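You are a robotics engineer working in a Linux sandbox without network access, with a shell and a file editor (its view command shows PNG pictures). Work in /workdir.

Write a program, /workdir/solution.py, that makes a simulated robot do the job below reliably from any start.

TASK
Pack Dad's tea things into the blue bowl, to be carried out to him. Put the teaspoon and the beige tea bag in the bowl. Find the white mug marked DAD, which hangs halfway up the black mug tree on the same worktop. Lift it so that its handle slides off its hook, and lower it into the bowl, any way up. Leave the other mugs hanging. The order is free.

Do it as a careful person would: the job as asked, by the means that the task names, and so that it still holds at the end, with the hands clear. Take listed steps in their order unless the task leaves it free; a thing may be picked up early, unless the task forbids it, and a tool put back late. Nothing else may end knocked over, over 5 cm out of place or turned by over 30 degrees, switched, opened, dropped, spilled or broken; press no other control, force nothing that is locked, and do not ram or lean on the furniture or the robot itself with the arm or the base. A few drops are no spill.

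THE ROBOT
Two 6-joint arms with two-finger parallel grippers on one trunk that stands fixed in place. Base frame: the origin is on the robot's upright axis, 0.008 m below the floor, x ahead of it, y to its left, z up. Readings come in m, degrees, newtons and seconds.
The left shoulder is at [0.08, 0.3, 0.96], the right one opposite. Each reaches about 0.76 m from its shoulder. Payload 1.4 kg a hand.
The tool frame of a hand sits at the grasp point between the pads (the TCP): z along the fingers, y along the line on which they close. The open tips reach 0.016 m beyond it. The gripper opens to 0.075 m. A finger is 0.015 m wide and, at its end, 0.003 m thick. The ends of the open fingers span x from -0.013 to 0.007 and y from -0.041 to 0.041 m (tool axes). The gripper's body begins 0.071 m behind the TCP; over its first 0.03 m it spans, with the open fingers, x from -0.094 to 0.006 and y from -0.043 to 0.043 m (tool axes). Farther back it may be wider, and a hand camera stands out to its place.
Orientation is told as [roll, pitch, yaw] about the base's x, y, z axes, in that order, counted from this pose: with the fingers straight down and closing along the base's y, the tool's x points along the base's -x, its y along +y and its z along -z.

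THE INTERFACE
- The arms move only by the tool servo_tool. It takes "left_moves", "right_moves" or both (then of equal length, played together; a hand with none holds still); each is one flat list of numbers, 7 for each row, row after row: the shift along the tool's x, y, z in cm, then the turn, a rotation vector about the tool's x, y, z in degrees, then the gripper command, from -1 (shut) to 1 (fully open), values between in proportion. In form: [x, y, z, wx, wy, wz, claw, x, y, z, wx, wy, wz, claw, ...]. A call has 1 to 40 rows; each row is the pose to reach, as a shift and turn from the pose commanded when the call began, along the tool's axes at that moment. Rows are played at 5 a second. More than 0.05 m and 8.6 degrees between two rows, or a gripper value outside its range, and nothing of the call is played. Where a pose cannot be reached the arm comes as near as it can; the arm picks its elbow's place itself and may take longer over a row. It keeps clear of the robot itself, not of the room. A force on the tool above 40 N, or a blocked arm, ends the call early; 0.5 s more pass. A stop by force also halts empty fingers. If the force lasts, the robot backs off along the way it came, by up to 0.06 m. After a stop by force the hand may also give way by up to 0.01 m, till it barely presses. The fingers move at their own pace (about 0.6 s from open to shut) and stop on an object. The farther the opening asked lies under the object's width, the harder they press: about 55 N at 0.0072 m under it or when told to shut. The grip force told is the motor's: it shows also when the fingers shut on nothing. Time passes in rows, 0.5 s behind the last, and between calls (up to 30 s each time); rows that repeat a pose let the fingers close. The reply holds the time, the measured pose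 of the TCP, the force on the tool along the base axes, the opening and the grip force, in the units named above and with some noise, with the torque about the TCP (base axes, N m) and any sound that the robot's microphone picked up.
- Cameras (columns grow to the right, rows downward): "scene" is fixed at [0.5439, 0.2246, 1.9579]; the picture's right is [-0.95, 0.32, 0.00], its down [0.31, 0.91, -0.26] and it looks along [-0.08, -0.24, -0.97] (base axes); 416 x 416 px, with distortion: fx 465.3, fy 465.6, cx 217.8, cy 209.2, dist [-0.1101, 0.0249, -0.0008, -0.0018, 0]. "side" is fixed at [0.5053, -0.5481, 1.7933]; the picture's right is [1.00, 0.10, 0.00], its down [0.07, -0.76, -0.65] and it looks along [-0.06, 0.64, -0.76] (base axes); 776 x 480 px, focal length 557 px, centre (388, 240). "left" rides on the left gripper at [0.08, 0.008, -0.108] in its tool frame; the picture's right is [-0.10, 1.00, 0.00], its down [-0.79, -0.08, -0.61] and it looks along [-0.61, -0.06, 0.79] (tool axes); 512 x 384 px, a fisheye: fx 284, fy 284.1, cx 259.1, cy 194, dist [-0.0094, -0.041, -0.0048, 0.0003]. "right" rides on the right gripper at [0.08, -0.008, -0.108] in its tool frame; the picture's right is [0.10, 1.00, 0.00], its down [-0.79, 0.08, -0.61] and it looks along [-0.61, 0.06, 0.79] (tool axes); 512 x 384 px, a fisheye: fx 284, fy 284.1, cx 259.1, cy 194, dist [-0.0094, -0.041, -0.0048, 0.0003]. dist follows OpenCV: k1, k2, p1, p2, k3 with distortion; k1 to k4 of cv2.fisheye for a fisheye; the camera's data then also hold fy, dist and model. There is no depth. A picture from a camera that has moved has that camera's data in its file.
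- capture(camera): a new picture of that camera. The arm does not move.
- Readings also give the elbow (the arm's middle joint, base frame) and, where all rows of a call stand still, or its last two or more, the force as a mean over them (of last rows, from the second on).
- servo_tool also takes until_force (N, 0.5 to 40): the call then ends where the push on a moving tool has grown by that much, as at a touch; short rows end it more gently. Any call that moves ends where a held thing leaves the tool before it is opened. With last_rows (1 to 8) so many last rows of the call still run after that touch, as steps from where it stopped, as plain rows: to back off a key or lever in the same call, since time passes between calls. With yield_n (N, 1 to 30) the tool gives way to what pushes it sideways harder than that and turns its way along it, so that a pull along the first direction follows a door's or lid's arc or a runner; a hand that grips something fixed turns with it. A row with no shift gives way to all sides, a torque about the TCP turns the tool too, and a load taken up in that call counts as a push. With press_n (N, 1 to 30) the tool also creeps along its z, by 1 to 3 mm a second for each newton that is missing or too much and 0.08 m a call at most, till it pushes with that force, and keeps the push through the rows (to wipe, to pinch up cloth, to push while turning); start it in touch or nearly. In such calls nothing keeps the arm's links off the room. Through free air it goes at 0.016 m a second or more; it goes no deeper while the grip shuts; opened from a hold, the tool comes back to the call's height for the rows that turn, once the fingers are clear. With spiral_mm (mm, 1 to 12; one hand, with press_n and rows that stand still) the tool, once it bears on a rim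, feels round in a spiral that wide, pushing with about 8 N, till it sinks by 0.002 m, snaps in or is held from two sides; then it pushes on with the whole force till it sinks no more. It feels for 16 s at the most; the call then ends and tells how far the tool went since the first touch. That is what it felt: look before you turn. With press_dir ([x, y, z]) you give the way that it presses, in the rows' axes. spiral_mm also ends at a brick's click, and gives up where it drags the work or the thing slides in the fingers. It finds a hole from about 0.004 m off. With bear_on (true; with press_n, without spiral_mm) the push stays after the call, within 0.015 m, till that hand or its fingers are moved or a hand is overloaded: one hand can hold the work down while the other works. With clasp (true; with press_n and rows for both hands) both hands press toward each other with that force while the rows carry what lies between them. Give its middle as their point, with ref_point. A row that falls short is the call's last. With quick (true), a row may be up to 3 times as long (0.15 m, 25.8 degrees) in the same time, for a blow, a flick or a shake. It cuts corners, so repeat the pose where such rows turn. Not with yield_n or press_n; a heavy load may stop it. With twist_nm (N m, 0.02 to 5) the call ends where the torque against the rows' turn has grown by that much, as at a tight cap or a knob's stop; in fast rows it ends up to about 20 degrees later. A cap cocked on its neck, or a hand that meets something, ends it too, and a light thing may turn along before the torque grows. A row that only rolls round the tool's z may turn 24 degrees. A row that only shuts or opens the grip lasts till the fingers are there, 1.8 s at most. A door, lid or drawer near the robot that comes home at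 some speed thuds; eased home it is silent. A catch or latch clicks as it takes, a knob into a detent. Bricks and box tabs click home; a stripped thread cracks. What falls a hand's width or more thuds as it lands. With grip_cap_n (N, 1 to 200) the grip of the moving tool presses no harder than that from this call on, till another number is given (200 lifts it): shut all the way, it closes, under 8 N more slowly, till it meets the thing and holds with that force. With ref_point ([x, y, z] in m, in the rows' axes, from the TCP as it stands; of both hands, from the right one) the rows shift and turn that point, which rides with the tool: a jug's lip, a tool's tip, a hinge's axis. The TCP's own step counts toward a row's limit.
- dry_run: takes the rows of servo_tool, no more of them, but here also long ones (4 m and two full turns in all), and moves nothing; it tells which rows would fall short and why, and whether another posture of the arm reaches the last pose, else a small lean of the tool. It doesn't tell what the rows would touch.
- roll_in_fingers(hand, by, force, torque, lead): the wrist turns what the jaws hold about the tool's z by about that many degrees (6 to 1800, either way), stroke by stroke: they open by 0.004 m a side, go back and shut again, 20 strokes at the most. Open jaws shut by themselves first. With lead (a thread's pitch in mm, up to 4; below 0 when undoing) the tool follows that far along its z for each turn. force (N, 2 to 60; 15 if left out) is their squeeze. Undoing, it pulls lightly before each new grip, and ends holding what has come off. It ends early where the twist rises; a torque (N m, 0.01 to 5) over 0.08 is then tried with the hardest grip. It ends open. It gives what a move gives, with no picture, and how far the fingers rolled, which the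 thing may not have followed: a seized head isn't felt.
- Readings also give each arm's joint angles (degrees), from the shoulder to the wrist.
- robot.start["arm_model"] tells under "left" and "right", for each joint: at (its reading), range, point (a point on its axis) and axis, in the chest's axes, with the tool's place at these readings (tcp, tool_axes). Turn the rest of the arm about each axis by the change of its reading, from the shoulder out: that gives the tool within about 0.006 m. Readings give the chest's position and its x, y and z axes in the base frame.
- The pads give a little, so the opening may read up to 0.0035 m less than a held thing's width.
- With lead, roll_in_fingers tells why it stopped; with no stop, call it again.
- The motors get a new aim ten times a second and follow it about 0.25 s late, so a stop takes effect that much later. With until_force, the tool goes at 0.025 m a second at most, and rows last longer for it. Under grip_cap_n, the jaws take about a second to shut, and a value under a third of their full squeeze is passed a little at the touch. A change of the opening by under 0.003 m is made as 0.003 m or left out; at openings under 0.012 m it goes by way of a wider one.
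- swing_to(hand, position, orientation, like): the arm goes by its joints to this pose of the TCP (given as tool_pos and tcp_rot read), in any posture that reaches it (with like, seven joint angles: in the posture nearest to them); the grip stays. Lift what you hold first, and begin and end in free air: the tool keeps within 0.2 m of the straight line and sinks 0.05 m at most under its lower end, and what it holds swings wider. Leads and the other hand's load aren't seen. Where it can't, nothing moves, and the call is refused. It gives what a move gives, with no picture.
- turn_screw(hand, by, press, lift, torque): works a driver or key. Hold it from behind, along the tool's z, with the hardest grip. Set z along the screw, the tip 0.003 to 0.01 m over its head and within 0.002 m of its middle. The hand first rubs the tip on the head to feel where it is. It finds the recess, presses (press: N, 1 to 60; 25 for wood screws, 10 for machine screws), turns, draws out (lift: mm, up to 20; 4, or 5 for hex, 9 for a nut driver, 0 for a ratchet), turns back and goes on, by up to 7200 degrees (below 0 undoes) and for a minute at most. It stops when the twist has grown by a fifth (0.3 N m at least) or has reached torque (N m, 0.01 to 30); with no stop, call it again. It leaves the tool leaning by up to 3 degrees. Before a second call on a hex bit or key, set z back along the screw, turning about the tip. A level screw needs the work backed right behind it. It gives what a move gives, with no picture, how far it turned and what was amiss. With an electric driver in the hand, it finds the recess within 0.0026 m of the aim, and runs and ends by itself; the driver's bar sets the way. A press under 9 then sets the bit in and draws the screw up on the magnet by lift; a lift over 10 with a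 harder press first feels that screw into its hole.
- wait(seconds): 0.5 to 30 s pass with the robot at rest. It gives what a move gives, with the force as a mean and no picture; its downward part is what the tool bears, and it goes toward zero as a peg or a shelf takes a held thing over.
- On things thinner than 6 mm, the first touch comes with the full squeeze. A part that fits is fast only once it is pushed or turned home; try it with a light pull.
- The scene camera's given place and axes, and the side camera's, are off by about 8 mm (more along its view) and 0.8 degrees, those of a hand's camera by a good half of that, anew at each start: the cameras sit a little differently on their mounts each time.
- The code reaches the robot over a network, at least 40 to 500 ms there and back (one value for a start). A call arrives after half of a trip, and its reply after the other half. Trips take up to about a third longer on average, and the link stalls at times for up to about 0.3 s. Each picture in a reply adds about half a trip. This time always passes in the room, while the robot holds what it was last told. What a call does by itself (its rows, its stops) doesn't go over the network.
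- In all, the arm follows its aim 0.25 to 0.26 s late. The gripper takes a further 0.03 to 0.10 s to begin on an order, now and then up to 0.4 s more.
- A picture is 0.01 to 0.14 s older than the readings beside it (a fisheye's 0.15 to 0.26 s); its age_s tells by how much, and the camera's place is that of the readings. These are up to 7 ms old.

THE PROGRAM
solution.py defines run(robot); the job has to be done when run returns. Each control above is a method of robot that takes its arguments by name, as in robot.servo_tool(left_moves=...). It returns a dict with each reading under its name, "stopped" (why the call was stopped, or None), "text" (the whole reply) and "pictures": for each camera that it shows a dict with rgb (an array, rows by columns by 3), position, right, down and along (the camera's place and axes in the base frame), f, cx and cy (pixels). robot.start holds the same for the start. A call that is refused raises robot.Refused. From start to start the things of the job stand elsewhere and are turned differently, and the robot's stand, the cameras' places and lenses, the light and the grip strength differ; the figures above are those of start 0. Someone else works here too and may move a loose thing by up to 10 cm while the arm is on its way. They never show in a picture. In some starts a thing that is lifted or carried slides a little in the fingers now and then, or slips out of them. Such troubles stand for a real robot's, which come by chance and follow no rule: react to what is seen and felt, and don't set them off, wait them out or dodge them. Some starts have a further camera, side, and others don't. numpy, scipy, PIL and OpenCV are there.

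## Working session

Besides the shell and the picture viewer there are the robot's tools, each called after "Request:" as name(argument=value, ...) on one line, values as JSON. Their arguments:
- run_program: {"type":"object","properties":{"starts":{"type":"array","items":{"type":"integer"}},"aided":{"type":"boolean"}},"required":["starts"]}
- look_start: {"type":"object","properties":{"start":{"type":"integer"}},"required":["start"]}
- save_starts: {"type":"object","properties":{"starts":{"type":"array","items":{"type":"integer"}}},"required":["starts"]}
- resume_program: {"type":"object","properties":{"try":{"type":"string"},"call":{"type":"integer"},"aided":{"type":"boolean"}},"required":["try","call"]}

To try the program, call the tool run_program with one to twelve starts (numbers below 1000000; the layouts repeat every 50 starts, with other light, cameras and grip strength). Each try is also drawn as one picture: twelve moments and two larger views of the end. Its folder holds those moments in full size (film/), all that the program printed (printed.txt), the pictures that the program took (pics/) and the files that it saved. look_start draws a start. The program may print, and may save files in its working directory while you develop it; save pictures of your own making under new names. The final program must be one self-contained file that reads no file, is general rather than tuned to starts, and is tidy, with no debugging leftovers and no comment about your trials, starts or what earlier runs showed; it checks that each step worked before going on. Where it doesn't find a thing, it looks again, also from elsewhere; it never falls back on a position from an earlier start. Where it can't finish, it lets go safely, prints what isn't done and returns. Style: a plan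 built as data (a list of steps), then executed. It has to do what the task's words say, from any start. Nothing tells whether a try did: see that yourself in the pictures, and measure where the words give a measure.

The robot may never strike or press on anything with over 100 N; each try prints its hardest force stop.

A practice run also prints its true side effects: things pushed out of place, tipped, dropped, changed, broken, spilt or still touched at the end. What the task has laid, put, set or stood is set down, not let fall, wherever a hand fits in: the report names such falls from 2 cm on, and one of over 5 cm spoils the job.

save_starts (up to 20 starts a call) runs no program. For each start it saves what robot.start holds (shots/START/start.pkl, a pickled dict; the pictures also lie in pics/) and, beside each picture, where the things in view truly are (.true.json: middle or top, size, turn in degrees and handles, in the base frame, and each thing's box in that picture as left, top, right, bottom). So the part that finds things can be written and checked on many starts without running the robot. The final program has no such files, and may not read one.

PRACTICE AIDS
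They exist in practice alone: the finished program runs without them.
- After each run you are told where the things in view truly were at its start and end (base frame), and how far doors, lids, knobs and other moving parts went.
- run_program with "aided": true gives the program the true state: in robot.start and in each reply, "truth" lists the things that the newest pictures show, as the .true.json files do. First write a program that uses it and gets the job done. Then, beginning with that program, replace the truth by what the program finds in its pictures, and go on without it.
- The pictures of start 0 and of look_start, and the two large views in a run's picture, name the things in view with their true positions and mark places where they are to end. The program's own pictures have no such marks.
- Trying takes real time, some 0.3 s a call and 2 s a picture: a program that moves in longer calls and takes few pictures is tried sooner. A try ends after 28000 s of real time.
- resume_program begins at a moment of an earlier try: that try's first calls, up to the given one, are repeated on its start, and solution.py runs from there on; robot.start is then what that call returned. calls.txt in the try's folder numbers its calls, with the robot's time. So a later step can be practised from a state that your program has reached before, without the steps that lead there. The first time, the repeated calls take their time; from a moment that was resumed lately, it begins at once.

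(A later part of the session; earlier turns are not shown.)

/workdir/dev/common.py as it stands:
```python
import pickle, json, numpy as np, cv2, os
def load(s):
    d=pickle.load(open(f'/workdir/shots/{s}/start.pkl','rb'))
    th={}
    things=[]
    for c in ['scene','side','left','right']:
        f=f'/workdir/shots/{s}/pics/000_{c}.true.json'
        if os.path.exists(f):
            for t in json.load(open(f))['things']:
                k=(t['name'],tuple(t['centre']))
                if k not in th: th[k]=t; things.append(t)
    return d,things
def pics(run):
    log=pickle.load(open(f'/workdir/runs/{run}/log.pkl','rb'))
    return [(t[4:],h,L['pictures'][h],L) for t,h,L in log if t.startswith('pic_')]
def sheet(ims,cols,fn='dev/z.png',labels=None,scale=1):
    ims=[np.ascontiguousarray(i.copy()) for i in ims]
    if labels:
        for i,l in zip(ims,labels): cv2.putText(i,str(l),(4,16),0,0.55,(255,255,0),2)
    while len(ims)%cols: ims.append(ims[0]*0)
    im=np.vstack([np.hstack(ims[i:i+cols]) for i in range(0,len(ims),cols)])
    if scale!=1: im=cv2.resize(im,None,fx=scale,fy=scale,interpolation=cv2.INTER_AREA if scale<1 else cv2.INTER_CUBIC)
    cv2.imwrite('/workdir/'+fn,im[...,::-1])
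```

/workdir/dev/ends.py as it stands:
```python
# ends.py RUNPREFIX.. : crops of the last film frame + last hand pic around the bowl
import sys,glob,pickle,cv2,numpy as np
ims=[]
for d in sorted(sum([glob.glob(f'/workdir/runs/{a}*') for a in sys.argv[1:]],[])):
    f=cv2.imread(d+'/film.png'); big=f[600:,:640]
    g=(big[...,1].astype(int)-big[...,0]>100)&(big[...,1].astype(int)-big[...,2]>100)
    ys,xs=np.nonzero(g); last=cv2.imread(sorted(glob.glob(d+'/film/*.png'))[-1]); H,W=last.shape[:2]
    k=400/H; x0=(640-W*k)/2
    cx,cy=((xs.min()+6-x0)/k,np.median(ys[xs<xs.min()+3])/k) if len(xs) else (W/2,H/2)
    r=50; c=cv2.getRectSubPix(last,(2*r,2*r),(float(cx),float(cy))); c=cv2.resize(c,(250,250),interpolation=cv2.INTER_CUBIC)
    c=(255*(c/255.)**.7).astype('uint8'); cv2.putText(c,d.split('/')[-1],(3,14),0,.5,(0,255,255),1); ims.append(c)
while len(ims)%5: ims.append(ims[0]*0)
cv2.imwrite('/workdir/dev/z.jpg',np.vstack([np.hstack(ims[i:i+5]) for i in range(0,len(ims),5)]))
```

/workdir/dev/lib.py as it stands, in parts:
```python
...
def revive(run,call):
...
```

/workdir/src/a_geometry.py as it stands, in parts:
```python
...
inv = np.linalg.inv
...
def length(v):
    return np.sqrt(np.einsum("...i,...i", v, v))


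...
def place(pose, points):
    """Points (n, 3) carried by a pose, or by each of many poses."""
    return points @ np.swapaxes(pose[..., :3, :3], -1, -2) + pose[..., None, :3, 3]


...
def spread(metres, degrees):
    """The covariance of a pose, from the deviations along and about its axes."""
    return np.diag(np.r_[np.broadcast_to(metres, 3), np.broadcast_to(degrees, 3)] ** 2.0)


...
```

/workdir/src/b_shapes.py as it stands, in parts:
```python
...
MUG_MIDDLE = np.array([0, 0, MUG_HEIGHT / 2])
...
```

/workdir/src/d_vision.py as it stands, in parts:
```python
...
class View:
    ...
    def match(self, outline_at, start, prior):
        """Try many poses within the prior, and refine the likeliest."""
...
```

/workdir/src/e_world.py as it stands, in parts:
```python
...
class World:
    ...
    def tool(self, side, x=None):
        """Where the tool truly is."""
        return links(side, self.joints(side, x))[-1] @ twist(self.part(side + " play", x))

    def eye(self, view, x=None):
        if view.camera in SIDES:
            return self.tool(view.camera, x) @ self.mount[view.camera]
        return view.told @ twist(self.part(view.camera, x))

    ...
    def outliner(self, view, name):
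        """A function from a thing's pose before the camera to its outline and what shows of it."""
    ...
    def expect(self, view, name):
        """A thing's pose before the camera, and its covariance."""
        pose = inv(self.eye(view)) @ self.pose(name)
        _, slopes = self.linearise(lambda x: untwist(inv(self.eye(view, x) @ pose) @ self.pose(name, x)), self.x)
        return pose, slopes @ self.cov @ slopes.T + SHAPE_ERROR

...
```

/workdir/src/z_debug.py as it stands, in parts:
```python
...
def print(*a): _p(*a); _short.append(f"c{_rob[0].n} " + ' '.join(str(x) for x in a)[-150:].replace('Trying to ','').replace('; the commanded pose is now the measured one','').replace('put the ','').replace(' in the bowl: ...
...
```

View /workdir/dev/z.jpg

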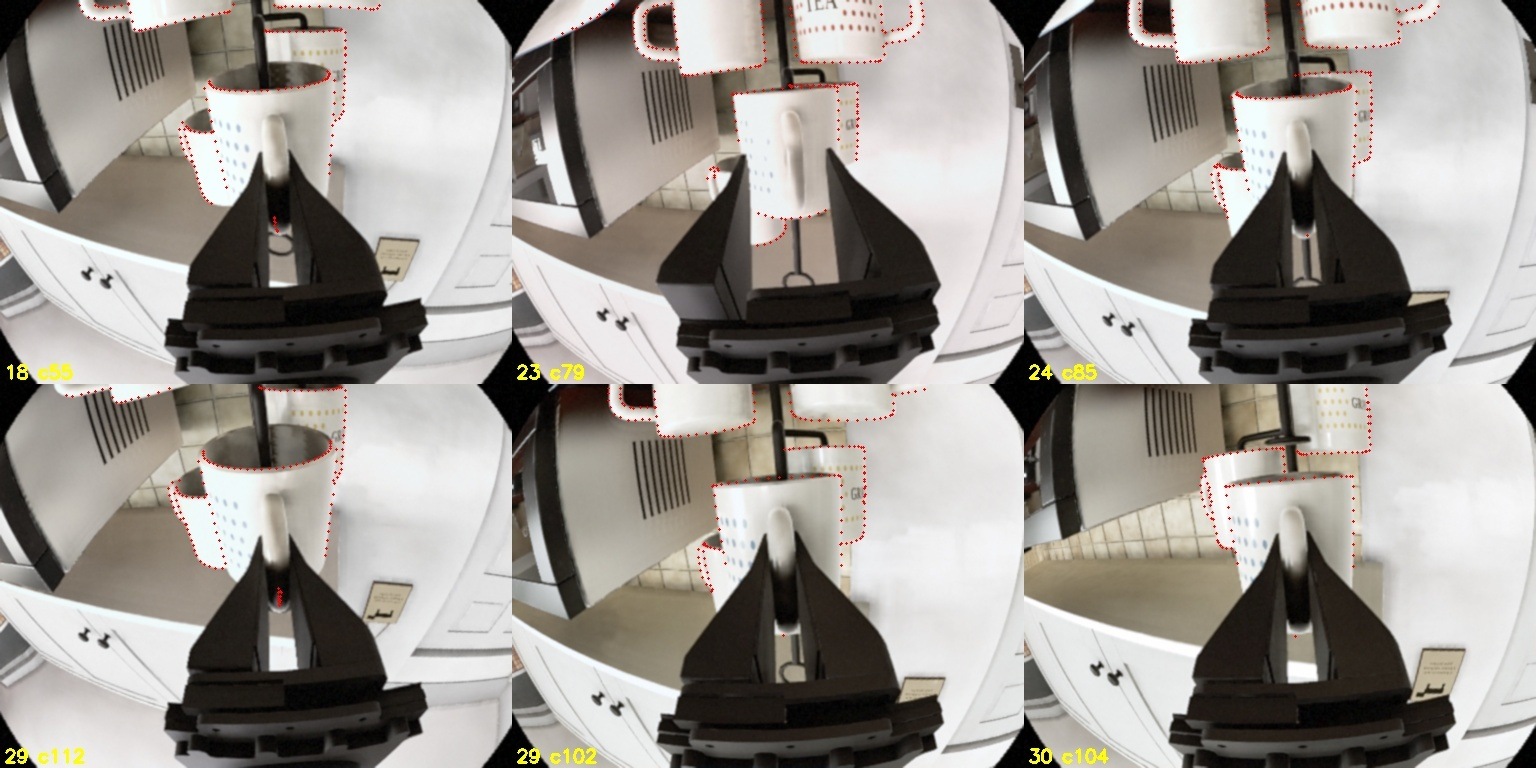

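```bash
cd /workdir/dev && cat > c6.py <<'E'
from lib import *
for run,cs in (('026_start204',(48,55,57,79,85,106,112,114,116)),('026_start214',(102,104))):
    for c in cs:
        w,v,L=revive(run,c); side=v.camera
        pose,doubt=w.expect(v,'mug'); m=v.match(w.outliner(v,'mug'),pose,spread((.006,.003,.006),(3,12,3)))
        P=w.eye(v)@m.pose; H=inv(w.tool(side))@P
        t=min([t for t in L['truth'] if t['name']=='mug'],key=lambda t:length(np.array(t['centre'])-place(P,MUG_MIDDLE)[0]))
        print(run,c,'tilt %.1f'%np.degrees(np.arccos(P[2,2])),round(m.support,2),(place(H,np.array([[.0715,0,.028],[.0715,0,.053]]))*1000).round().astype(int).tolist(),w.width[side],{k:t[k] for k in t if k not in('name','box')})
E
python3 c6.py | cut -c1-330; cd ..; for d in runs/02[2345]_*; do sed -n '/> take mug/,/> carry mug/p' $d/detail.txt | sed -n 2p | grep -o 'w 0.*'; done | sort | uniq -c
```

```text
026_start204 48 tilt 0.4 0.93 [[5, 4, 23], [-20, 4, 23]] 0.0415 {'centre': [0.688, 0.051, 1.104], 'size': [0.117, 0.078, 0.092], 'yaw': 166.0, 'tilt': 180, 'foot_top_z': [1.058, 1.15], 'handles': [[0.638, 0.063, 1.097]]}
026_start204 55 tilt 0.4 0.66 [[6, 2, -7], [-19, 2, -7]] 0.01 {'centre': [0.681, 0.056, 1.124], 'size': [0.117, 0.078, 0.092], 'yaw': 167.0, 'tilt': 179, 'foot_top_z': [1.077, 1.171], 'handles': [[0.631, 0.067, 1.118]]}
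026_start204 57 tilt 0.7 0.85 [[6, 8, -9], [-19, 8, -8]] 0.01 {'centre': [0.673, 0.055, 1.215], 'size': [0.117, 0.078, 0.092], 'yaw': 167.0, 'tilt': 179, 'foot_top_z': [1.168, 1.262], 'handles': [[0.623, 0.066, 1.208]]}
026_start204 79 tilt 5.4 0.77 [[9, 4, 26], [-15, 4, 18]] 0.04 {'centre': [0.686, 0.048, 1.104], 'size': [0.117, 0.078, 0.092], 'yaw': 167.0, 'tilt': 180, 'foot_top_z': [1.058, 1.15], 'handles': [[0.636, 0.059, 1.097]]}
026_start204 85 tilt 7.9 0.94 [[5, 3, -6], [-20, 3, -8]] 0.0105 {'centre': [0.682, 0.049, 1.115], 'size': [0.117, 0.078, 0.092], 'yaw': 168.0, 'tilt': 172, 'foot_top_z': [1.06, 1.169], 'handles': [[0.631, 0.061, 1.116]]}
026_start204 106 tilt 0.2 0.86 [[4, 4, 21], [-21, 4, 25]] 0.0395 {'centre': [0.695, 0.046, 1.104], 'size': [0.117, 0.078, 0.092], 'yaw': 168.0, 'tilt': 180, 'foot_top_z': [1.058, 1.15], 'handles': [[0.645, 0.057, 1.097]]}
026_start204 112 tilt 0.9 0.7 [[5, -5, -10], [-19, -5, -6]] 0.01 {'centre': [0.688, 0.051, 1.123], 'size': [0.117, 0.078, 0.092], 'yaw': 169.0, 'tilt': 179, 'foot_top_z': [1.076, 1.17], 'handles': [[0.638, 0.061, 1.117]]}
026_start204 114 tilt 1.2 0.81 [[6, -5, -11], [-19, -5, -6]] 0.01 {'centre': [0.683, 0.048, 1.209], 'size': [0.117, 0.078, 0.092], 'yaw': 169.0, 'tilt': 179, 'foot_top_z': [1.162, 1.256], 'handles': [[0.632, 0.058, 1.203]]}
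026_start204 116 tilt 1.6 0.81 [[5, -5, -11], [-19, -5, -6]] 0.01 {'centre': [0.607, 0.064, 1.212], 'size': [0.117, 0.078, 0.092], 'yaw': 169.0, 'tilt': 179, 'foot_top_z': [1.165, 1.258], 'handles': [[0.557, 0.074, 1.206]]}
026_start214 102 tilt 3.2 0.48 [[8, -3, -5], [-16, -4, -12]] 0.0099 {'centre': [0.682, 0.298, 1.116], 'size': [0.117, 0.078, 0.092], 'yaw': 168.0, 'tilt': 180, 'foot_top_z': [1.069, 1.162], 'handles': [[0.632, 0.308, 1.11]]}
026_start214 104 tilt 3.3 0.71 [[4, -1, -9], [-21, -1, -14]] 0.0099 {'centre': [0.673, 0.301, 1.204], 'size': [0.117, 0.078, 0.092], 'yaw': 168.0, 'tilt': 179, 'foot_top_z': [1.156, 1.251], 'handles': [[0.623, 0.312, 1.198]]}
      1 w 0.0097 g 52
      1 w 0.0099 g 55
      2 w 0.0099 g 60
      1 w 0.01 g 50
      2 w 0.01 g 51
      2 w 0.01 g 52
      1 w 0.01 g 53
      1 w 0.01 g 58
      2 w 0.0101 g 51
      1 w 0.0101 g 52
      1 w 0.0101 g 53
      3 w 0.0101 g 54
      1 w 0.0101 g 55
      1 w 0.0101 g 58
      1 w 0.0101 g 59
      2 w 0.0102 g 50
      2 w 0.0102 g 53
      1 w 0.0102 g 54
      2 w 0.0102 g 57
      1 w 0.0102 g 59
      1 w 0.0102 g 60
      2 w 0.0103 g 50
      2 w 0.0103 g 53
      1 w 0.0103 g 58
      1 w 0.0103 g 60
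      1 w 0.0104 g 56
      1 w 0.0104 g 58
      1 w 0.0105 g 50
      1 w 0.0106 g 58
```

```bash
cd /workdir && ./mk && tail -1 solution.py
```

```text
        _print('\n'.join(_short + [' '.join(_info)]))
```

Request:
run_program(starts=[215,218,220,221,223,227,229,230,233,234,236,241])

```text
start 215: the program ran to its end; ended at 283 s after 131 calls; force stops 0; side effects: none; picture: runs/027_start215/film.png
truly, at the start (base frame, m): teaspoon middle [0.548, -0.26, 0.913], turned 85.0 degrees; cereal bowl middle [0.569, 0.014, 0.94], turned -94.0 degrees; tea bag middle [0.532, 0.174, 0.913], turned -75.0 degrees; mug middle [0.709, 0.126, 1.1], turned 161.0 degrees; microwave door middle [0.659, -0.283, 1.053], turned to 0.0 degrees (shut 0.0, open 100.0); microwave stop button middle [0.629, -0.499, 0.956], slid to -0.0 (shut 0.0, open 0.002); microwave start button middle [0.626, -0.543, 0.956], slid to -0.0 (shut 0.0, open 0.002); microwave time dial middle [0.618, -0.52, 1.058], turned to 0.0 degrees (shut 0.0, open 330.0); mug middle [0.763, 0.177, 0.985], turned 106.0 degrees; mug middle [0.73, 0.042, 0.985], turned -134.0 degrees; mug tree middle [0.785, 0.1, 1.116], turned -94.0 degrees
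truly, at the end (base frame, m): teaspoon middle [0.607, 0.001, 0.957], turned 112.0 degrees; cereal bowl middle [0.569, 0.015, 0.94], turned -92.0 degrees; tea bag middle [0.564, 0.011, 0.923], turned -148.0 degrees; mug middle [0.551, 0.014, 0.987], turned -178.0 degrees; microwave door middle [0.659, -0.283, 1.053], turned to 0.0 degrees (shut 0.0, open 100.0)
truly, parts that move: microwave door turns from 0 (shut) to 100 (open) degrees: 0 at the start, 0 to 0 on the way, 0 at the end; microwave stop button slides from 0 (shut) to 2 (open) mm: -0 at the start, -0 to -0 on the way, -0 at the end; microwave start button slides from 0 (shut) to 2 (open) mm: -0 at the start, -0 to -0 on the way, -0 at the end; microwave time dial turns from 0 (shut) to 330 (open) degrees: 0 at the start, 0 to 0 on the way, 0 at the end; microwave turntable turns from 0 (shut) to 90 (open) degrees: 0 at the start, 0 to 0 on the way, 0 at the end; pan cupboard door turns from 0 (shut) to 108 (open) degrees: 0 at the start, 0 to 0 on the way, 0 at the end
chg0.00 gap-1 bag:l t25 l0 s0 w46 chg0.83 gap-2 oon:r t35 l-0 s15 w21 chg0.75 dad[0.89 0.31] mug:l t90 l-0 s0 w10 gap2 chg0.91

start 218: the program ran to its end; ended at 220 s after 115 calls; force stops 0; side effects: none; picture: runs/027_start218/film.png
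truly, at the start (base frame, m): teaspoon middle [0.561, -0.217, 0.905], turned -65.0 degrees; cereal bowl middle [0.507, -0.046, 0.932], turned 176.0 degrees; tea bag middle [0.63, 0.072, 0.905], turned -75.0 degrees; mug middle [0.683, 0.068, 1.092], turned 159.0 degrees; microwave stop button middle [0.585, -0.476, 0.948], slid to -0.0 (shut 0.0, open 0.002); microwave start button middle [0.58, -0.519, 0.948], slid to -0.0 (shut 0.0, open 0.002); microwave door middle [0.624, -0.261, 1.045], turned to 0.0 degrees (shut 0.0, open 100.0); microwave time dial middle [0.574, -0.496, 1.05], turned to 0.0 degrees (shut 0.0, open 330.0); mug middle [0.739, 0.118, 0.977], turned 104.0 degrees; mug middle [0.7, -0.016, 0.977], turned -136.0 degrees; mug tree middle [0.758, 0.04, 1.109], turned -96.0 degrees
truly, at the end (base frame, m): teaspoon middle [0.537, -0.078, 0.95], turned 83.0 degrees; cereal bowl middle [0.507, -0.047, 0.932], turned 176.0 degrees; tea bag middle [0.506, -0.047, 0.912], turned -136.0 degrees; mug middle [0.489, -0.038, 0.979], turned 150.0 degrees; microwave door middle [0.624, -0.261, 1.045], turned to 0.0 degrees (shut 0.0, open 100.0); microwave time dial middle [0.574, -0.496, 1.05], turned to 0.0 degrees (shut 0.0, open 330.0); microwave stop button middle [0.585, -0.476, 0.948], slid to -0.0 (shut 0.0, open 0.002)
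truly, parts that move: microwave stop button slides from 0 (shut) to 2 (open) mm: -0 at the start, -0 to -0 on the way, -0 at the end; microwave start button slides from 0 (shut) to 2 (open) mm: -0 at the start, -0 to -0 on the way, -0 at the end; microwave door turns from 0 (shut) to 100 (open) degrees: 0 at the start, 0 to 0 on the way, 0 at the end; microwave time dial turns from 0 (shut) to 330 (open) degrees: 0 at the start, 0 to 0 on the way, 0 at the end; microwave turntable turns from 0 (shut) to 90 (open) degrees: 0 at the start, 0 to 0 on the way, 0 at the end; pan cupboard door turns from 0 (shut) to 108 (open) degrees: 0 at the start, 0 to 0 on the way, 0 at the end
chg0.00 gap-1 bag:l t45 l0 s10 w44 chg0.57 gap-3 oon:r t50 l4 s30 w21 chg0.80 dad[0.86 0.35] mug:l t90 l0 s0 w10 gap1 chg0.89

start 220: the program ran to its end; ended at 266 s after 127 calls; force stops 0; side effects: none; picture: runs/027_start220/film.png
truly, at the start (base frame, m): teaspoon middle [0.525, -0.195, 0.922], turned 82.0 degrees; cereal bowl middle [0.528, -0.022, 0.949], turned 152.0 degrees; tea bag middle [0.564, 0.14, 0.922], turned 96.0 degrees; mug middle [0.697, 0.149, 1.109], turned 160.0 degrees; microwave stop button middle [0.6, -0.475, 0.965], slid to -0.0 (shut 0.0, open 0.002); microwave start button middle [0.596, -0.518, 0.965], slid to -0.0 (shut 0.0, open 0.002); microwave door middle [0.636, -0.259, 1.062], turned to 0.0 degrees (shut 0.0, open 100.0); microwave time dial middle [0.589, -0.496, 1.067], turned to 0.0 degrees (shut 0.0, open 330.0); mug middle [0.752, 0.199, 0.994], turned 105.0 degrees; mug middle [0.716, 0.064, 0.994], turned -135.0 degrees; mug tree middle [0.773, 0.121, 1.125], turned -95.0 degrees
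truly, at the end (base frame, m): teaspoon middle [0.518, -0.073, 0.97], turned 33.0 degrees; cereal bowl middle [0.528, -0.022, 0.949], turned 152.0 degrees; tea bag middle [0.528, -0.022, 0.929], turned 49.0 degrees; mug middle [0.529, -0.005, 0.987], turned 96.0 degrees; microwave door middle [0.636, -0.259, 1.062], turned to 0.0 degrees (shut 0.0, open 100.0); microwave time dial middle [0.589, -0.496, 1.067], turned to 0.0 degrees (shut 0.0, open 330.0); microwave stop button middle [0.6, -0.475, 0.965], slid to -0.0 (shut 0.0, open 0.002)
truly, parts that move: microwave stop button slides from 0 (shut) to 2 (open) mm: -0 at the start, -0 to -0 on the way, -0 at the end; microwave start button slides from 0 (shut) to 2 (open) mm: -0 at the start, -0 to -0 on the way, -0 at the end; microwave door turns from 0 (shut) to 100 (open) degrees: 0 at the start, 0 to 0 on the way, 0 at the end; microwave time dial turns from 0 (shut) to 330 (open) degrees: 0 at the start, 0 to 0 on the way, 0 at the end; microwave turntable turns from 0 (shut) to 90 (open) degrees: 0 at the start, 0 to 0 on the way, 0 at the end; pan cupboard door turns from 0 (shut) to 108 (open) degrees: 0 at the start, 0 to 0 on the way, 0 at the end
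chg0.00 gap0 bag:l t30 l0 s0 w45 chg0.69 gap0 oon:r t35 l0 s6 w6 chg0.77 dad[0.85 0.  ] mug:l t90 l0 s0 w10 gap6 chg0.91

start 221: the program ran to its end; ended at 305 s after 124 calls; force stops 0; side effects: none; picture: runs/027_start221/film.png
truly, at the start (base frame, m): teaspoon middle [0.621, -0.002, 0.908], turned 115.0 degrees; cereal bowl middle [0.562, 0.175, 0.935], turned -91.0 degrees; tea bag middle [0.601, 0.325, 0.908], turned -149.0 degrees; mug middle [0.697, 0.321, 1.095], turned 168.0 degrees; microwave stop button middle [0.695, -0.336, 0.951], slid to -0.0 (shut 0.0, open 0.002); microwave start button middle [0.697, -0.38, 0.951], slid to -0.0 (shut 0.0, open 0.002); microwave time dial middle [0.687, -0.359, 1.053], turned to 0.0 degrees (shut 0.0, open 330.0); mug middle [0.728, 0.24, 0.98], turned -127.0 degrees; mug middle [0.744, 0.379, 0.98], turned 113.0 degrees; mug tree middle [0.776, 0.305, 1.112], turned -87.0 degrees; microwave door middle [0.699, -0.118, 1.048], turned to 0.0 degrees (shut 0.0, open 100.0); bakeware cupboard door middle [0.562, -0.449, 0.503], turned to 0.0 degrees (shut 0.0, open 108.0)
truly, at the end (base frame, m): teaspoon middle [0.61, 0.178, 0.956], turned 146.0 degrees; cereal bowl middle [0.562, 0.177, 0.935], turned -94.0 degrees; tea bag middle [0.561, 0.176, 0.915], turned -106.0 degrees; mug middle [0.544, 0.163, 0.982], turned 177.0 degrees; microwave time dial middle [0.687, -0.359, 1.053], turned to 0.0 degrees (shut 0.0, open 330.0)
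truly, parts that move: microwave stop button slides from 0 (shut) to 2 (open) mm: -0 at the start, -0 to -0 on the way, -0 at the end; microwave start button slides from 0 (shut) to 2 (open) mm: -0 at the start, -0 to -0 on the way, -0 at the end; microwave time dial turns from 0 (shut) to 330 (open) degrees: 0 at the start, 0 to 0 on the way, 0 at the end; microwave door turns from 0 (shut) to 100 (open) degrees: 0 at the start, 0 to 0 on the way, 0 at the end; bakeware cupboard door turns from 0 (shut) to 108 (open) degrees: 0 at the start, 0 to 0 on the way, 0 at the end; microwave turntable turns from 0 (shut) to 90 (open) degrees: 0 at the start, 0 to 0 on the way, 0 at the end; pan cupboard door turns from 0 (shut) to 108 (open) degrees: 0 at the start, 0 to 0 on the way, 0 at the end
chg0.00 gap0 bag:l t50 l0 s0 w45 chg0.60 gap0 oon:l t41 l8 s0 w21 chg0.36 dad[0.8  0.34] mug:l t90 l-0 s0 w10 gap3 chg0.91

start 223: the program ran to its end; ended at 223 s after 112 calls; force stops 0; side effects: none; picture: runs/027_start223/film.png
truly, at the start (base frame, m): teaspoon middle [0.605, -0.165, 0.911], turned -10.0 degrees; cereal bowl middle [0.555, -0.056, 0.939], turned -89.0 degrees; tea bag middle [0.523, 0.084, 0.911], turned -74.0 degrees; mug middle [0.685, 0.067, 1.099], turned 166.0 degrees; microwave door middle [0.668, -0.369, 1.052], turned to 0.0 degrees (shut 0.0, open 100.0); microwave stop button middle [0.655, -0.586, 0.955], slid to -0.0 (shut 0.0, open 0.002); mug middle [0.735, 0.123, 0.984], turned 111.0 degrees; pan cupboard door middle [0.51, -0.173, 0.507], turned to 0.0 degrees (shut 0.0, open 108.0); microwave start button middle [0.656, -0.63, 0.955], slid to -0.0 (shut 0.0, open 0.002); microwave time dial middle [0.647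, -0.609, 1.056], turned to 0.0 degrees (shut 0.0, open 330.0); mug tree middle [0.763, 0.048, 1.115], turned -89.0 degrees
truly, at the end (base frame, m): teaspoon middle [0.555, -0.084, 0.953], turned 41.0 degrees; cereal bowl middle [0.555, -0.056, 0.939], turned -89.0 degrees; tea bag middle [0.557, -0.056, 0.918], turned -30.0 degrees; mug middle [0.523, -0.031, 0.988], turned 93.0 degrees; microwave door middle [0.668, -0.369, 1.052], turned to 0.0 degrees (shut 0.0, open 100.0)
truly, parts that move: microwave door turns from 0 (shut) to 100 (open) degrees: 0 at the start, 0 to 0 on the way, 0 at the end; microwave stop button slides from 0 (shut) to 2 (open) mm: -0 at the start, -0 to -0 on the way, -0 at the end; pan cupboard door turns from 0 (shut) to 108 (open) degrees: 0 at the start, 0 to 0 on the way, 0 at the end; microwave start button slides from 0 (shut) to 2 (open) mm: -0 at the start, -0 to -0 on the way, -0 at the end; microwave time dial turns from 0 (shut) to 330 (open) degrees: 0 at the start, 0 to 0 on the way, 0 at the end; microwave turntable turns from 0 (shut) to 90 (open) degrees: 0 at the start, 0 to 0 on the way, 0 at the end
chg0.00 gap-1 bag:l t30 l-0 s0 w44 chg0.56 gap-3 oon:r t60 l2 s18 w10 chg0.42 dad[0.61 0.  ] mug:l t90 l0 s0 w10 gap21 chg0.87

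start 227: the program ran to its end; ended at 235 s after 121 calls; force stops 0; side effects: none; picture: runs/027_start227/film.png
truly, at the start (base frame, m): teaspoon middle [0.612, -0.177, 0.922], turned -53.0 degrees; cereal bowl middle [0.614, 0.028, 0.949], turned -83.0 degrees; tea bag middle [0.681, 0.164, 0.922], turned 42.0 degrees; mug middle [0.731, 0.164, 1.11], turned 172.0 degrees; microwave door middle [0.757, -0.268, 1.062], turned to 0.0 degrees (shut 0.0, open 100.0); mug middle [0.774, 0.224, 0.995], turned 117.0 degrees; microwave stop button middle [0.767, -0.486, 0.965], slid to -0.0 (shut 0.0, open 0.002); mug middle [0.766, 0.085, 0.995], turned -123.0 degrees; microwave start button middle [0.772, -0.529, 0.965], slid to -0.0 (shut 0.0, open 0.002); mug tree middle [0.81, 0.152, 1.126], turned -83.0 degrees
truly, at the end (base frame, m): teaspoon middle [0.641, 0.057, 0.965], turned -84.0 degrees; cereal bowl middle [0.614, 0.028, 0.949], turned -83.0 degrees; tea bag middle [0.613, 0.028, 0.929], turned 72.0 degrees; mug middle [0.594, 0.019, 0.997], turned 179.0 degrees
truly, parts that move: microwave door turns from 0 (shut) to 100 (open) degrees: 0 at the start, 0 to 0 on the way, 0 at the end; microwave stop button slides from 0 (shut) to 2 (open) mm: -0 at the start, -0 to -0 on the way, -0 at the end; microwave start button slides from 0 (shut) to 2 (open) mm: -0 at the start, -0 to -0 on the way, -0 at the end; microwave turntable turns from 0 (shut) to 90 (open) degrees: 0 at the start, 0 to 0 on the way, 0 at the end; microwave time dial turns from 0 (shut) to 330 (open) degrees: 0 at the start, 0 to 0 on the way, 0 at the end; pan cupboard door turns from 0 (shut) to 108 (open) degrees: 0 at the start, 0 to 0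 on the way, 0 at the end
chg0.00 gap-1 bag:l t50 l-0 s0 w45 chg0.83 gap-0 oon:l t55 l0 s6 w9 chg0.52 dad[0.65 0.  ] mug:l t91 l-0 s0 w10 gap4 chg0.95

start 229: the program ran to its end; ended at 208 s after 115 calls; force stops 0; side effects: none; picture: runs/027_start229/film.png
truly, at the start (base frame, m): teaspoon middle [0.573, -0.109, 0.915], turned -43.0 degrees; cereal bowl middle [0.595, 0.042, 0.943], turned -101.0 degrees; tea bag middle [0.629, 0.19, 0.915], turned 78.0 degrees; mug middle [0.764, 0.179, 1.103], turned 160.0 degrees; microwave stop button middle [0.671, -0.49, 0.959], slid to -0.0 (shut 0.0, open 0.002); microwave door middle [0.704, -0.274, 1.056], turned to 0.0 degrees (shut 0.0, open 100.0); microwave start button middle [0.667, -0.533, 0.959], slid to -0.0 (shut 0.0, open 0.002); microwave time dial middle [0.66, -0.511, 1.06], turned to 0.0 degrees (shut 0.0, open 330.0); mug middle [0.818, 0.229, 0.988], turned 105.0 degrees
truly, at the end (base frame, m): teaspoon middle [0.586, -0.001, 0.96], turned 28.0 degrees; cereal bowl middle [0.595, 0.042, 0.943], turned -101.0 degrees; tea bag middle [0.594, 0.041, 0.922], turned 74.0 degrees; mug middle [0.596, 0.063, 0.99], turned 112.0 degrees; microwave door middle [0.704, -0.274, 1.056], turned to 0.0 degrees (shut 0.0, open 100.0)
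truly, parts that move: microwave stop button slides from 0 (shut) to 2 (open) mm: -0 at the start, -0 to -0 on the way, -0 at the end; microwave door turns from 0 (shut) to 100 (open) degrees: 0 at the start, 0 to 0 on the way, 0 at the end; microwave start button slides from 0 (shut) to 2 (open) mm: -0 at the start, -0 to -0 on the way, -0 at the end; microwave time dial turns from 0 (shut) to 330 (open) degrees: 0 at the start, 0 to 0 on the way, 0 at the end; microwave turntable turns from 0 (shut) to 90 (open) degrees: 0 at the start, 0 to 0 on the way, 0 at the end; pan cupboard door turns from 0 (shut) to 108 (open) degrees: 0 at the start, 0 to 0 on the way, 0 at the end
chg0.00 gap1 bag:l t35 l0 s0 w45 chg0.46 gap-0 oon:l t50 l-0 s6 w6 chg0.54 dad[0.65 0.  ] mug:l t90 l0 s0 w10 gap2 chg0.90

start 230: the program ran to its end; ended at 235 s after 115 calls; force stops 0; side effects: none; picture: runs/027_start230/film.png
truly, at the start (base frame, m): teaspoon middle [0.561, -0.099, 0.909], turned -69.0 degrees; cereal bowl middle [0.548, 0.139, 0.936], turned 1.0 degrees; tea bag middle [0.577, 0.298, 0.909], turned -47.0 degrees; mug middle [0.702, 0.281, 1.096], turned 167.0 degrees; microwave stop button middle [0.689, -0.36, 0.952], slid to -0.0 (shut 0.0, open 0.002); microwave start button middle [0.69, -0.404, 0.952], slid to -0.0 (shut 0.0, open 0.002); microwave time dial middle [0.68, -0.382, 1.054], turned to 0.0 degrees (shut 0.0, open 330.0); mug middle [0.732, 0.199, 0.981], turned -128.0 degrees; mug middle [0.75, 0.338, 0.981], turned 112.0 degrees; microwave door middle [0.696, -0.142, 1.049], turned to 0.0 degrees (shut 0.0, open 100.0); mug tree middle [0.78, 0.263, 1.112], turned -88.0 degrees; bakeware cupboard door middle [0.554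, -0.471, 0.504], turned to 0.0 degrees (shut 0.0, open 108.0)
truly, at the end (base frame, m): teaspoon middle [0.567, 0.183, 0.955], turned -76.0 degrees; cereal bowl middle [0.548, 0.139, 0.936], turned 1.0 degrees; tea bag middle [0.549, 0.139, 0.915], turned -15.0 degrees; mug middle [0.528, 0.128, 0.983], turned 164.0 degrees; microwave time dial middle [0.68, -0.382, 1.054], turned to 0.0 degrees (shut 0.0, open 330.0); microwave door middle [0.696, -0.142, 1.049], turned to 0.0 degrees (shut 0.0, open 100.0)
truly, parts that move: microwave stop button slides from 0 (shut) to 2 (open) mm: -0 at the start, -0 to -0 on the way, -0 at the end; microwave start button slides from 0 (shut) to 2 (open) mm: -0 at the start, -0 to -0 on the way, -0 at the end; microwave time dial turns from 0 (shut) to 330 (open) degrees: 0 at the start, 0 to 0 on the way, 0 at the end; microwave door turns from 0 (shut) to 100 (open) degrees: 0 at the start, 0 to 0 on the way, 0 at the end; bakeware cupboard door turns from 0 (shut) to 108 (open) degrees: 0 at the start, 0 to 0 on the way, 0 at the end; microwave turntable turns from 0 (shut) to 90 (open) degrees: 0 at the start, 0 to 0 on the way, 0 at the end; pan cupboard door turns from 0 (shut) to 108 (open) degrees: 0 at the start, 0 to 0 on the way, 0 at the end
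chg0.00 gap-1 bag:l t30 l0 s0 w44 chg0.33 gap1 oon:l t45 l-0 s12 w6 chg0.51 dad[0.64 0.37] mug:l t90 l0 s0 w10 gap3 chg0.91

start 233: the program ran to its end; ended at 237 s after 122 calls; force stops 0; side effects: none; picture: runs/027_start233/film.png
truly, at the start (base frame, m): teaspoon middle [0.565, -0.118, 0.922], turned -5.0 degrees; cereal bowl middle [0.561, 0.085, 0.949], turned -103.0 degrees; tea bag middle [0.568, 0.245, 0.922], turned 94.0 degrees; mug middle [0.735, 0.223, 1.109], turned 168.0 degrees; microwave stop button middle [0.677, -0.372, 0.965], slid to -0.0 (shut 0.0, open 0.002); microwave start button middle [0.679, -0.416, 0.965], slid to -0.0 (shut 0.0, open 0.002); microwave time dial middle [0.669, -0.395, 1.067], turned to 0.0 degrees (shut 0.0, open 330.0); microwave door middle [0.684, -0.154, 1.062], turned to 0.0 degrees (shut 0.0, open 100.0); mug middle [0.783, 0.28, 0.994], turned 113.0 degrees; mug middle [0.765, 0.142, 0.994], turned -127.0 degrees; bakeware cupboard door middle [0.543, -0.483, 0.517], turned to 0.0 degrees (shut 0.0, open 108.0); mug tree middle [0.813, 0.206, 1.125], turned -87.0 degrees
truly, at the end (base frame, m): teaspoon middle [0.559, 0.058, 0.961], turned 118.0 degrees; cereal bowl middle [0.56, 0.086, 0.949], turned -102.0 degrees; tea bag middle [0.561, 0.084, 0.928], turned 60.0 degrees; mug middle [0.559, 0.104, 0.993], turned -158.0 degrees; microwave door middle [0.684, -0.154, 1.062], turned to 0.0 degrees (shut 0.0, open 100.0); microwave time dial middle [0.669, -0.395, 1.067], turned to 0.0 degrees (shut 0.0, open 330.0)
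truly, parts that move: microwave stop button slides from 0 (shut) to 2 (open) mm: -0 at the start, -0 to -0 on the way, -0 at the end; microwave start button slides from 0 (shut) to 2 (open) mm: -0 at the start, -0 to -0 on the way, -0 at the end; microwave time dial turns from 0 (shut) to 330 (open) degrees: 0 at the start, 0 to 0 on the way, 0 at the end; microwave door turns from 0 (shut) to 100 (open) degrees: 0 at the start, 0 to 0 on the way, 0 at the end; bakeware cupboard door turns from 0 (shut) to 108 (open) degrees: 0 at the start, 0 to 0 on the way, 0 at the end; microwave turntable turns from 0 (shut) to 90 (open) degrees: 0 at the start, 0 to 0 on the way, 0 at the end; pan cupboard door turns from 0 (shut) to 108 (open) degrees: 0 at the start, 0 to 0 on the way, 0 at the end
chg0.00 gap1 bag:l t25 l0 s0 w46 chg0.40 gap-1 oon:r t30 l0 s0 w6 chg0.53 dad[0.84 0.  ] mug:l t90 l0 s0 w10 gap1 chg0.86

start 234: the program ran to its end; ended at 248 s after 122 calls; force stops 0; side effects: none; picture: runs/027_start234/film.png
truly, at the start (base frame, m): teaspoon middle [0.588, -0.065, 0.904], turned -9.0 degrees; cereal bowl middle [0.538, 0.114, 0.931], turned -83.0 degrees; tea bag middle [0.582, 0.35, 0.904], turned -101.0 degrees; mug middle [0.656, 0.249, 1.092], turned 172.0 degrees; microwave stop button middle [0.68, -0.318, 0.947], slid to -0.0 (shut 0.0, open 0.002); microwave start button middle [0.685, -0.362, 0.947], slid to -0.0 (shut 0.0, open 0.002); microwave time dial middle [0.674, -0.341, 1.049], turned to 0.0 degrees (shut 0.0, open 330.0); microwave door middle [0.672, -0.1, 1.044], turned to 0.0 degrees (shut 0.0, open 100.0); mug middle [0.7, 0.31, 0.977], turned 117.0 degrees; mug middle [0.691, 0.17, 0.977], turned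 -123.0 degrees; mug tree middle [0.735, 0.237, 1.108], turned -83.0 degrees; bakeware cupboard door middle [0.554, -0.438, 0.5], turned to 0.0 degrees (shut 0.0, open 108.0)
truly, at the end (base frame, m): teaspoon middle [0.553, 0.153, 0.948], turned -59.0 degrees; cereal bowl middle [0.538, 0.114, 0.931], turned -83.0 degrees; tea bag middle [0.538, 0.114, 0.911], turned -116.0 degrees; mug middle [0.519, 0.107, 0.979], turned -150.0 degrees; microwave time dial middle [0.674, -0.341, 1.049], turned to 0.0 degrees (shut 0.0, open 330.0); microwave door middle [0.672, -0.1, 1.044], turned to 0.0 degrees (shut 0.0, open 100.0)
truly, parts that move: microwave stop button slides from 0 (shut) to 2 (open) mm: -0 at the start, -0 to -0 on the way, -0 at the end; microwave start button slides from 0 (shut) to 2 (open) mm: -0 at the start, -0 to -0 on the way, -0 at the end; microwave time dial turns from 0 (shut) to 330 (open) degrees: 0 at the start, 0 to 0 on the way, 0 at the end; microwave door turns from 0 (shut) to 100 (open) degrees: 0 at the start, 0 to 0 on the way, 0 at the end; bakeware cupboard door turns from 0 (shut) to 108 (open) degrees: 0 at the start, 0 to 0 on the way, 0 at the end; microwave turntable turns from 0 (shut) to 90 (open) degrees: 0 at the start, 0 to 0 on the way, 0 at the end; pan cupboard door turns from 0 (shut) to 108 (open) degrees: 0 at the start, 0 to 0 on the way, 0 at the end
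chg0.00 gap-1 bag:l t25 l0 s0 w46 chg0.52 gap-1 oon:l t45 l-0 s12 w8 chg0.34 dad[0.68 0.34] mug:l t90 l0 s0 w10 gap5 chg0.92

start 236: the program ran to its end; ended at 315 s after 154 calls; force stops 0; side effects: none; picture: runs/027_start236/film.png
truly, at the start (base frame, m): teaspoon middle [0.591, -0.15, 0.917], turned 83.0 degrees; cereal bowl middle [0.525, 0.012, 0.944], turned -86.0 degrees; tea bag middle [0.487, 0.236, 0.917], turned 98.0 degrees; mug middle [0.648, 0.142, 1.105], turned 169.0 degrees; microwave stop button middle [0.649, -0.421, 0.961], slid to -0.0 (shut 0.0, open 0.002); microwave start button middle [0.652, -0.465, 0.961], slid to -0.0 (shut 0.0, open 0.002); microwave door middle [0.649, -0.202, 1.057], turned to 0.0 degrees (shut 0.0, open 100.0); microwave time dial middle [0.642, -0.443, 1.062], turned to 0.0 degrees (shut 0.0, open 330.0); mug middle [0.694, 0.201, 0.99], turned 114.0 degrees
truly, at the end (base frame, m): teaspoon middle [0.55, -0.023, 0.962], turned 69.0 degrees; cereal bowl middle [0.526, 0.013, 0.944], turned -85.0 degrees; tea bag middle [0.525, 0.012, 0.924], turned 150.0 degrees; mug middle [0.507, 0.018, 0.992], turned 169.0 degrees; microwave door middle [0.649, -0.202, 1.057], turned to -0.0 degrees (shut 0.0, open 100.0); microwave time dial middle [0.642, -0.443, 1.062], turned to 0.0 degrees (shut 0.0, open 330.0); mug middle [0.694, 0.201, 0.99], turned 114.0 degrees
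truly, parts that move: microwave stop button slides from 0 (shut) to 2 (open) mm: -0 at the start, -0 to -0 on the way, -0 at the end; microwave start button slides from 0 (shut) to 2 (open) mm: -0 at the start, -0 to -0 on the way, -0 at the end; microwave door turns from 0 (shut) to 100 (open) degrees: 0 at the start, 0 to 0 on the way, -0 at the end; microwave time dial turns from 0 (shut) to 330 (open) degrees: 0 at the start, 0 to 0 on the way, 0 at the end; microwave turntable turns from 0 (shut) to 90 (open) degrees: 0 at the start, 0 to 0 on the way, 0 at the end; pan cupboard door turns from 0 (shut) to 108 (open) degrees: 0 at the start, 0 to 0 on the way, 0 at the end
c58 teaspoon: the teaspoon is not in the fingers
c64 teaspoon: the teaspoon lies otherwise than the grip was planned for
chg0.00 gap-2 bag:l t30 l0 s5 w44 chg0.55 gap19 gap-2 oon:r t50 l-4 s45 w21 chg0.78 dad[0.79 0.37] mug:l t90 l0 s0 w10 gap3 chg0.87

start 241: the program ran to its end; ended at 237 s after 122 calls; force stops 0; side effects: none; picture: runs/027_start241/film.png
truly, at the start (base frame, m): teaspoon middle [0.554, -0.083, 0.916], turned 22.0 degrees; cereal bowl middle [0.629, 0.11, 0.944], turned 95.0 degrees; tea bag middle [0.545, 0.233, 0.916], turned 177.0 degrees; mug middle [0.765, 0.164, 1.104], turned 166.0 degrees; microwave stop button middle [0.688, -0.429, 0.96], slid to -0.0 (shut 0.0, open 0.002); microwave start button middle [0.689, -0.473, 0.96], slid to -0.0 (shut 0.0, open 0.002); microwave door middle [0.7, -0.212, 1.056], turned to 0.0 degrees (shut 0.0, open 100.0); microwave time dial middle [0.679, -0.452, 1.062], turned to 0.0 degrees (shut 0.0, open 330.0); mug middle [0.814, 0.22, 0.989], turned 111.0 degrees
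truly, at the end (base frame, m): teaspoon middle [0.626, 0.071, 0.96], turned 33.0 degrees; cereal bowl middle [0.629, 0.111, 0.944], turned 95.0 degrees; tea bag middle [0.629, 0.11, 0.923], turned -178.0 degrees; mug middle [0.622, 0.131, 0.991], turned 135.0 degrees; microwave door middle [0.7, -0.212, 1.056], turned to 0.0 degrees (shut 0.0, open 100.0)
truly, parts that move: microwave stop button slides from 0 (shut) to 2 (open) mm: -0 at the start, -0 to -0 on the way, -0 at the end; microwave start button slides from 0 (shut) to 2 (open) mm: -0 at the start, -0 to -0 on the way, -0 at the end; microwave door turns from 0 (shut) to 100 (open) degrees: 0 at the start, 0 to 0 on the way, 0 at the end; microwave time dial turns from 0 (shut) to 330 (open) degrees: 0 at the start, 0 to 0 on the way, 0 at the end; microwave turntable turns from 0 (shut) to 90 (open) degrees: 0 at the start, 0 to 0 on the way, 0 at the end; pan cupboard door turns from 0 (shut) to 108 (open) degrees: 0 at the start, 0 to 0 on the way, 0 at the end
chg0.00 gap-1 bag:l t20 l-0 s0 w47 chg0.48 gap-1 oon:l t50 l0 s30 w21 chg0.46 dad[0.55 0.  ] mug:l t85 l-0 s0 w10 gap2 chg0.88
```

```bash
cd /workdir && python3 dev/ends.py 027 && sed -n '/> reach teaspoon/,/> carry teaspoon/p' runs/027_start236/detail.txt | cut -c1-150 | head -45;  sed -n '/> set_down mug/,/> confirm/p' runs/027_start223/detail.txt | cut -c1-150
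```

```text
> reach teaspoon
     c42 r n17 at [ 0.53  -0.133  0.097] miss [0 1 2] 0.3 b [0. 0. 0.] F [-5 -1 -2] w 0.046 g 0
  pic15 c43 right bowl+0.73/0.9 room+0.66/0.4 spoon+0.63/0.9 |  dad [0.   0.37]
     c44 r n4 at [ 0.57  -0.116  0.058] miss [1 0 0] 0.1 b [0. 0. 0.] F [0 0 1] w 0.046 g 0
  pic16 c45 right bowl+0.90/0.7 room+0.63/0.3 spoon.0.51/0.9 |  dad [0.   0.37]
     c46 r n8 at [ 0.58  -0.105  0.037] miss [ 4  4 -7] 0.3 b [0. 0. 0.] F [-9 -4  2] w 0.0456 g 0
     c47 r n3 at [ 0.58  -0.104  0.036] miss [ 4  4 -7] 0.3 b [ 0.9 -0.3 -0.6] F [-14  -5   2] w 0.0456 g 0
     c48 r n3 at [ 0.58  -0.104  0.036] miss [ 4  4 -6] 0.4 b [ 1.7 -0.5 -1.2] F [-20  -8   3] w 0.0454 g 0
     c49 r n3 at [ 0.58  -0.104  0.035] miss [ 4  4 -6] 0.6 b [ 2.4 -0.6 -2. ] F [-23  -9   4] w 0.0452 g 0
     c50 r n3 at [ 0.58  -0.104  0.035] miss [ 4  3 -6] 0.7 b [ 2.5 -0.6 -2.5] F [-16  -7   7] w 0.0452 g 0
     c51 r n3 at [ 0.58  -0.104  0.035] miss [ 4  3 -6] 0.6 b [ 2.5 -0.6 -2.5] F [-16  -9   6] w 0.0452 g 0
  pic17 c52 right bowl+0.86/0.6 room.0.50/0.2 spoon.0.53/1.0 |  dad [0.   0.37]
     c53 r n2 at [ 0.579 -0.107  0.037] miss [ 5  6 -4] 0.9 b [0. 0. 0.] F [-10  -4   3] w 0.0456 g 0
     c54 r n2 at [ 0.579 -0.106  0.037] miss [ 5  6 -7] 0.8 b [0. 0. 0.] F [-6 -4  4] w 0.0456 g 0
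     c55 r n2 at [ 0.58  -0.106  0.037] miss [  4   6 -10] 0.5 b [0. 0. 0.] F [-7 -5  6] w 0.0455 g 0
     c56 r n2 at [ 0.58  -0.106  0.036] miss [  4   5 -12] 0.3 b [0. 0. 0.] F [-8 -5  6] w 0.0453 g 0
> take teaspoon
     c58 r n1 at [ 0.584 -0.101  0.023] miss [0 0 0] 0.0 b [0. 0. 0.] F [-2 -1  1] w 0.0 g 20
Trying to put the teaspoon in the bowl: the teaspoon is not in the fingers
     c59 r n1 at [ 0.579 -0.098  0.023] miss [0 0 0] 0.0 b [0. 0. 0.] F [-6 -2  2] w 0.0455 g 0
     c60 r n9 at [ 0.563 -0.117  0.075] miss [ 0 -1  3] 0.4 b [0. 0. 0.] F [ 0  1 -2] w 0.046 g 0
> locate teaspoon
     c61 r n19 at [ 0.264 -0.245  0.204] miss [ 2  0 -1] 0.5 b [-0.1  0.   0. ] F [ 1 -3  1] w 0.046 g 0
  pic18 c62 scene bowl+0.98/1.0 tree+0.88/0.5 room+0.92/1.0 spoon+1.00/0.9 |  dad [0.   0.37]
> reach teaspoon
     c63 r n16 at [ 0.532 -0.128  0.1  ] miss [ 1 -1  1] 0.3 b [-0.1  0.   0. ] F [-5  0 -1] w 0.046 g 0
  pic19 c64 right bowl+0.69/0.9 tree.0.46/0.2 room+0.66/0.4 spoon+0.67/0.9 |  dad [0.   0.37]
Trying to put the teaspoon in the bowl: the teaspoon lies otherwise than the grip was planned for
     c65 r n1 at [ 0.532 -0.128  0.099] miss [0 0 0] 0.0 b [-0.1  0.   0. ] F [-5 -1 -2] w 0.046 g 0
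> locate teaspoon
     c66 r n16 at [ 0.265 -0.246  0.205] miss [ 1  1 -2] 0.8 b [-0.  0.  0.] F [ 1 -2  2] w 0.046 g 0
  pic20 c67 scene bowl+0.98/1.0 tree+0.89/0.5 room+0.93/1.0 spoon+1.00/0.8 |  dad [0.   0.37]
> reach teaspoon
     c68 r n16 at [ 0.529 -0.127  0.097] miss [1 1 2] 0.4 b [-0.  0.  0.] F [-5 -1 -1] w 0.046 g 0
  pic21 c69 right bowl+0.73/1.0 tree.0.60/0.2 room+0.58/0.5 spoon.0.49/1.0 |  dad [0.   0.37]
     c70 r n4 at [ 0.566 -0.11   0.056] miss [1 1 2] 0.4 b [-0.  0.  0.] F [-5 -2 -1] w 0.046 g 0
  pic22 c71 right bowl+0.93/0.8 spoon.0.54/1.0 |  dad [0.   0.37]
     c72 r n8 at [ 0.583 -0.1    0.029] miss [0 1 1] 0.4 b [-0.  0.  0.] F [-6 -1  0] w 0.046 g 0
  pic23 c73 right bowl+0.97/0.4 spoon+0.62/1.0 |  dad [0.   0.37]
     c74 r n2 at [ 0.584 -0.099  0.026] miss [-1  0  0] 0.5 b [-0.1  0.1 -0.2] F [1 0 2] w 0.046 g 0
     c75 r n2 at [ 0.583 -0.099  0.022] miss [1 1 1] 0.5 b [-0.1  0.1 -0.2] F [2 0 1] w 0.046 g 0
     c76 r n2 at [ 0.583 -0.099  0.019] miss [0 0 0] 0.5 b [-0.1  0.1 -0.2] F [0 0 2] w 0.046 g 0
     c77 r n2 at [ 0.584 -0.099  0.016] miss [0 0 0] 0.6 b [-0.1  0.1 -0.2] F [ 2 -1  3] w 0.0459 g 0
     c78 r n2 at [ 0.584 -0.099  0.016] miss [ 0  0 -2] 0.5 b [-0.1  0.1 -0.2] F [-2 -1  3] w 0.0459 g 0
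     c79 r n2 at [ 0.584 -0.098  0.016] miss [-1  0 -5] 0.7 b [-0.1  0.1 -0.2] F [ 2 -1  4] w 0.0459 g 0
> set_down mug
     c97 l n2 at [0.526 0.018 0.145] miss [0 0 1] 0.3 b [ 0.1 -0.2  0.1] F [-5  2 -6] w 0.0101 g 52
     c98 l n9 at [0.527 0.017 0.108] miss [-2  1 -2] 0.7 b [-0.  -0.2  0.1] F [ 2  0 -1] w 0.0101 g 52
  pic34 c99 left bowl+0.73/0.7 tree+0.79/0.4 mug+0.77/0.7 |  
     c100 l n2 at [0.529 0.017 0.106] miss [-3  1 -2] 1.3 b [-0.2  0.   0.4] F [ 2  0 -2] w 0.0101 g 52
     c101 l n2 at [0.529 0.017 0.105] miss [-4  1 -4] 1.5 b [-0.2  0.   0.4] F [4 0 0] w 0.0101 g 52
     c102 l n2 at [0.529 0.016 0.105] miss [-4  2 -7] 2.0 b [-0.2  0.   0.4] F [ 5 -1  1] w 0.0101 g 52
     c103 l n2 at [0.529 0.016 0.104] miss [-4  2 -9] 2.3 b [-0.2  0.   0.4] F [ 3 -1  1] w 0.0101 g 52
     c104 l n2 at [0.529 0.016 0.103] miss [ -4   2 -11] 2.7 b [-0.2  0.   0.4] F [5 0 2] w 0.0101 g 52
     c105 l n2 at [0.53  0.016 0.102] miss [ -4   2 -14] 3.2 b [-0.2  0.   0.4] F [5 0 3] w 0.0101 g 52
     c106 l n8 at [0.53  0.015 0.101] miss [0 0 1] 0.8 b [0. 0. 0.] F [1 0 1] w 0.0101 g 52
     c107 l n1 at [0.526 0.015 0.097] miss [0 0 0] 0.0 b [0. 0. 0.] F [ 1 -1  2] w 0.0283 g 2
     c108 l n10 at [0.516 0.053 0.152] miss [0 0 3] 0.3 b [0. 0. 0.] F [-1 -1 -2] w 0.0279 g 0
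> confirm mug
```

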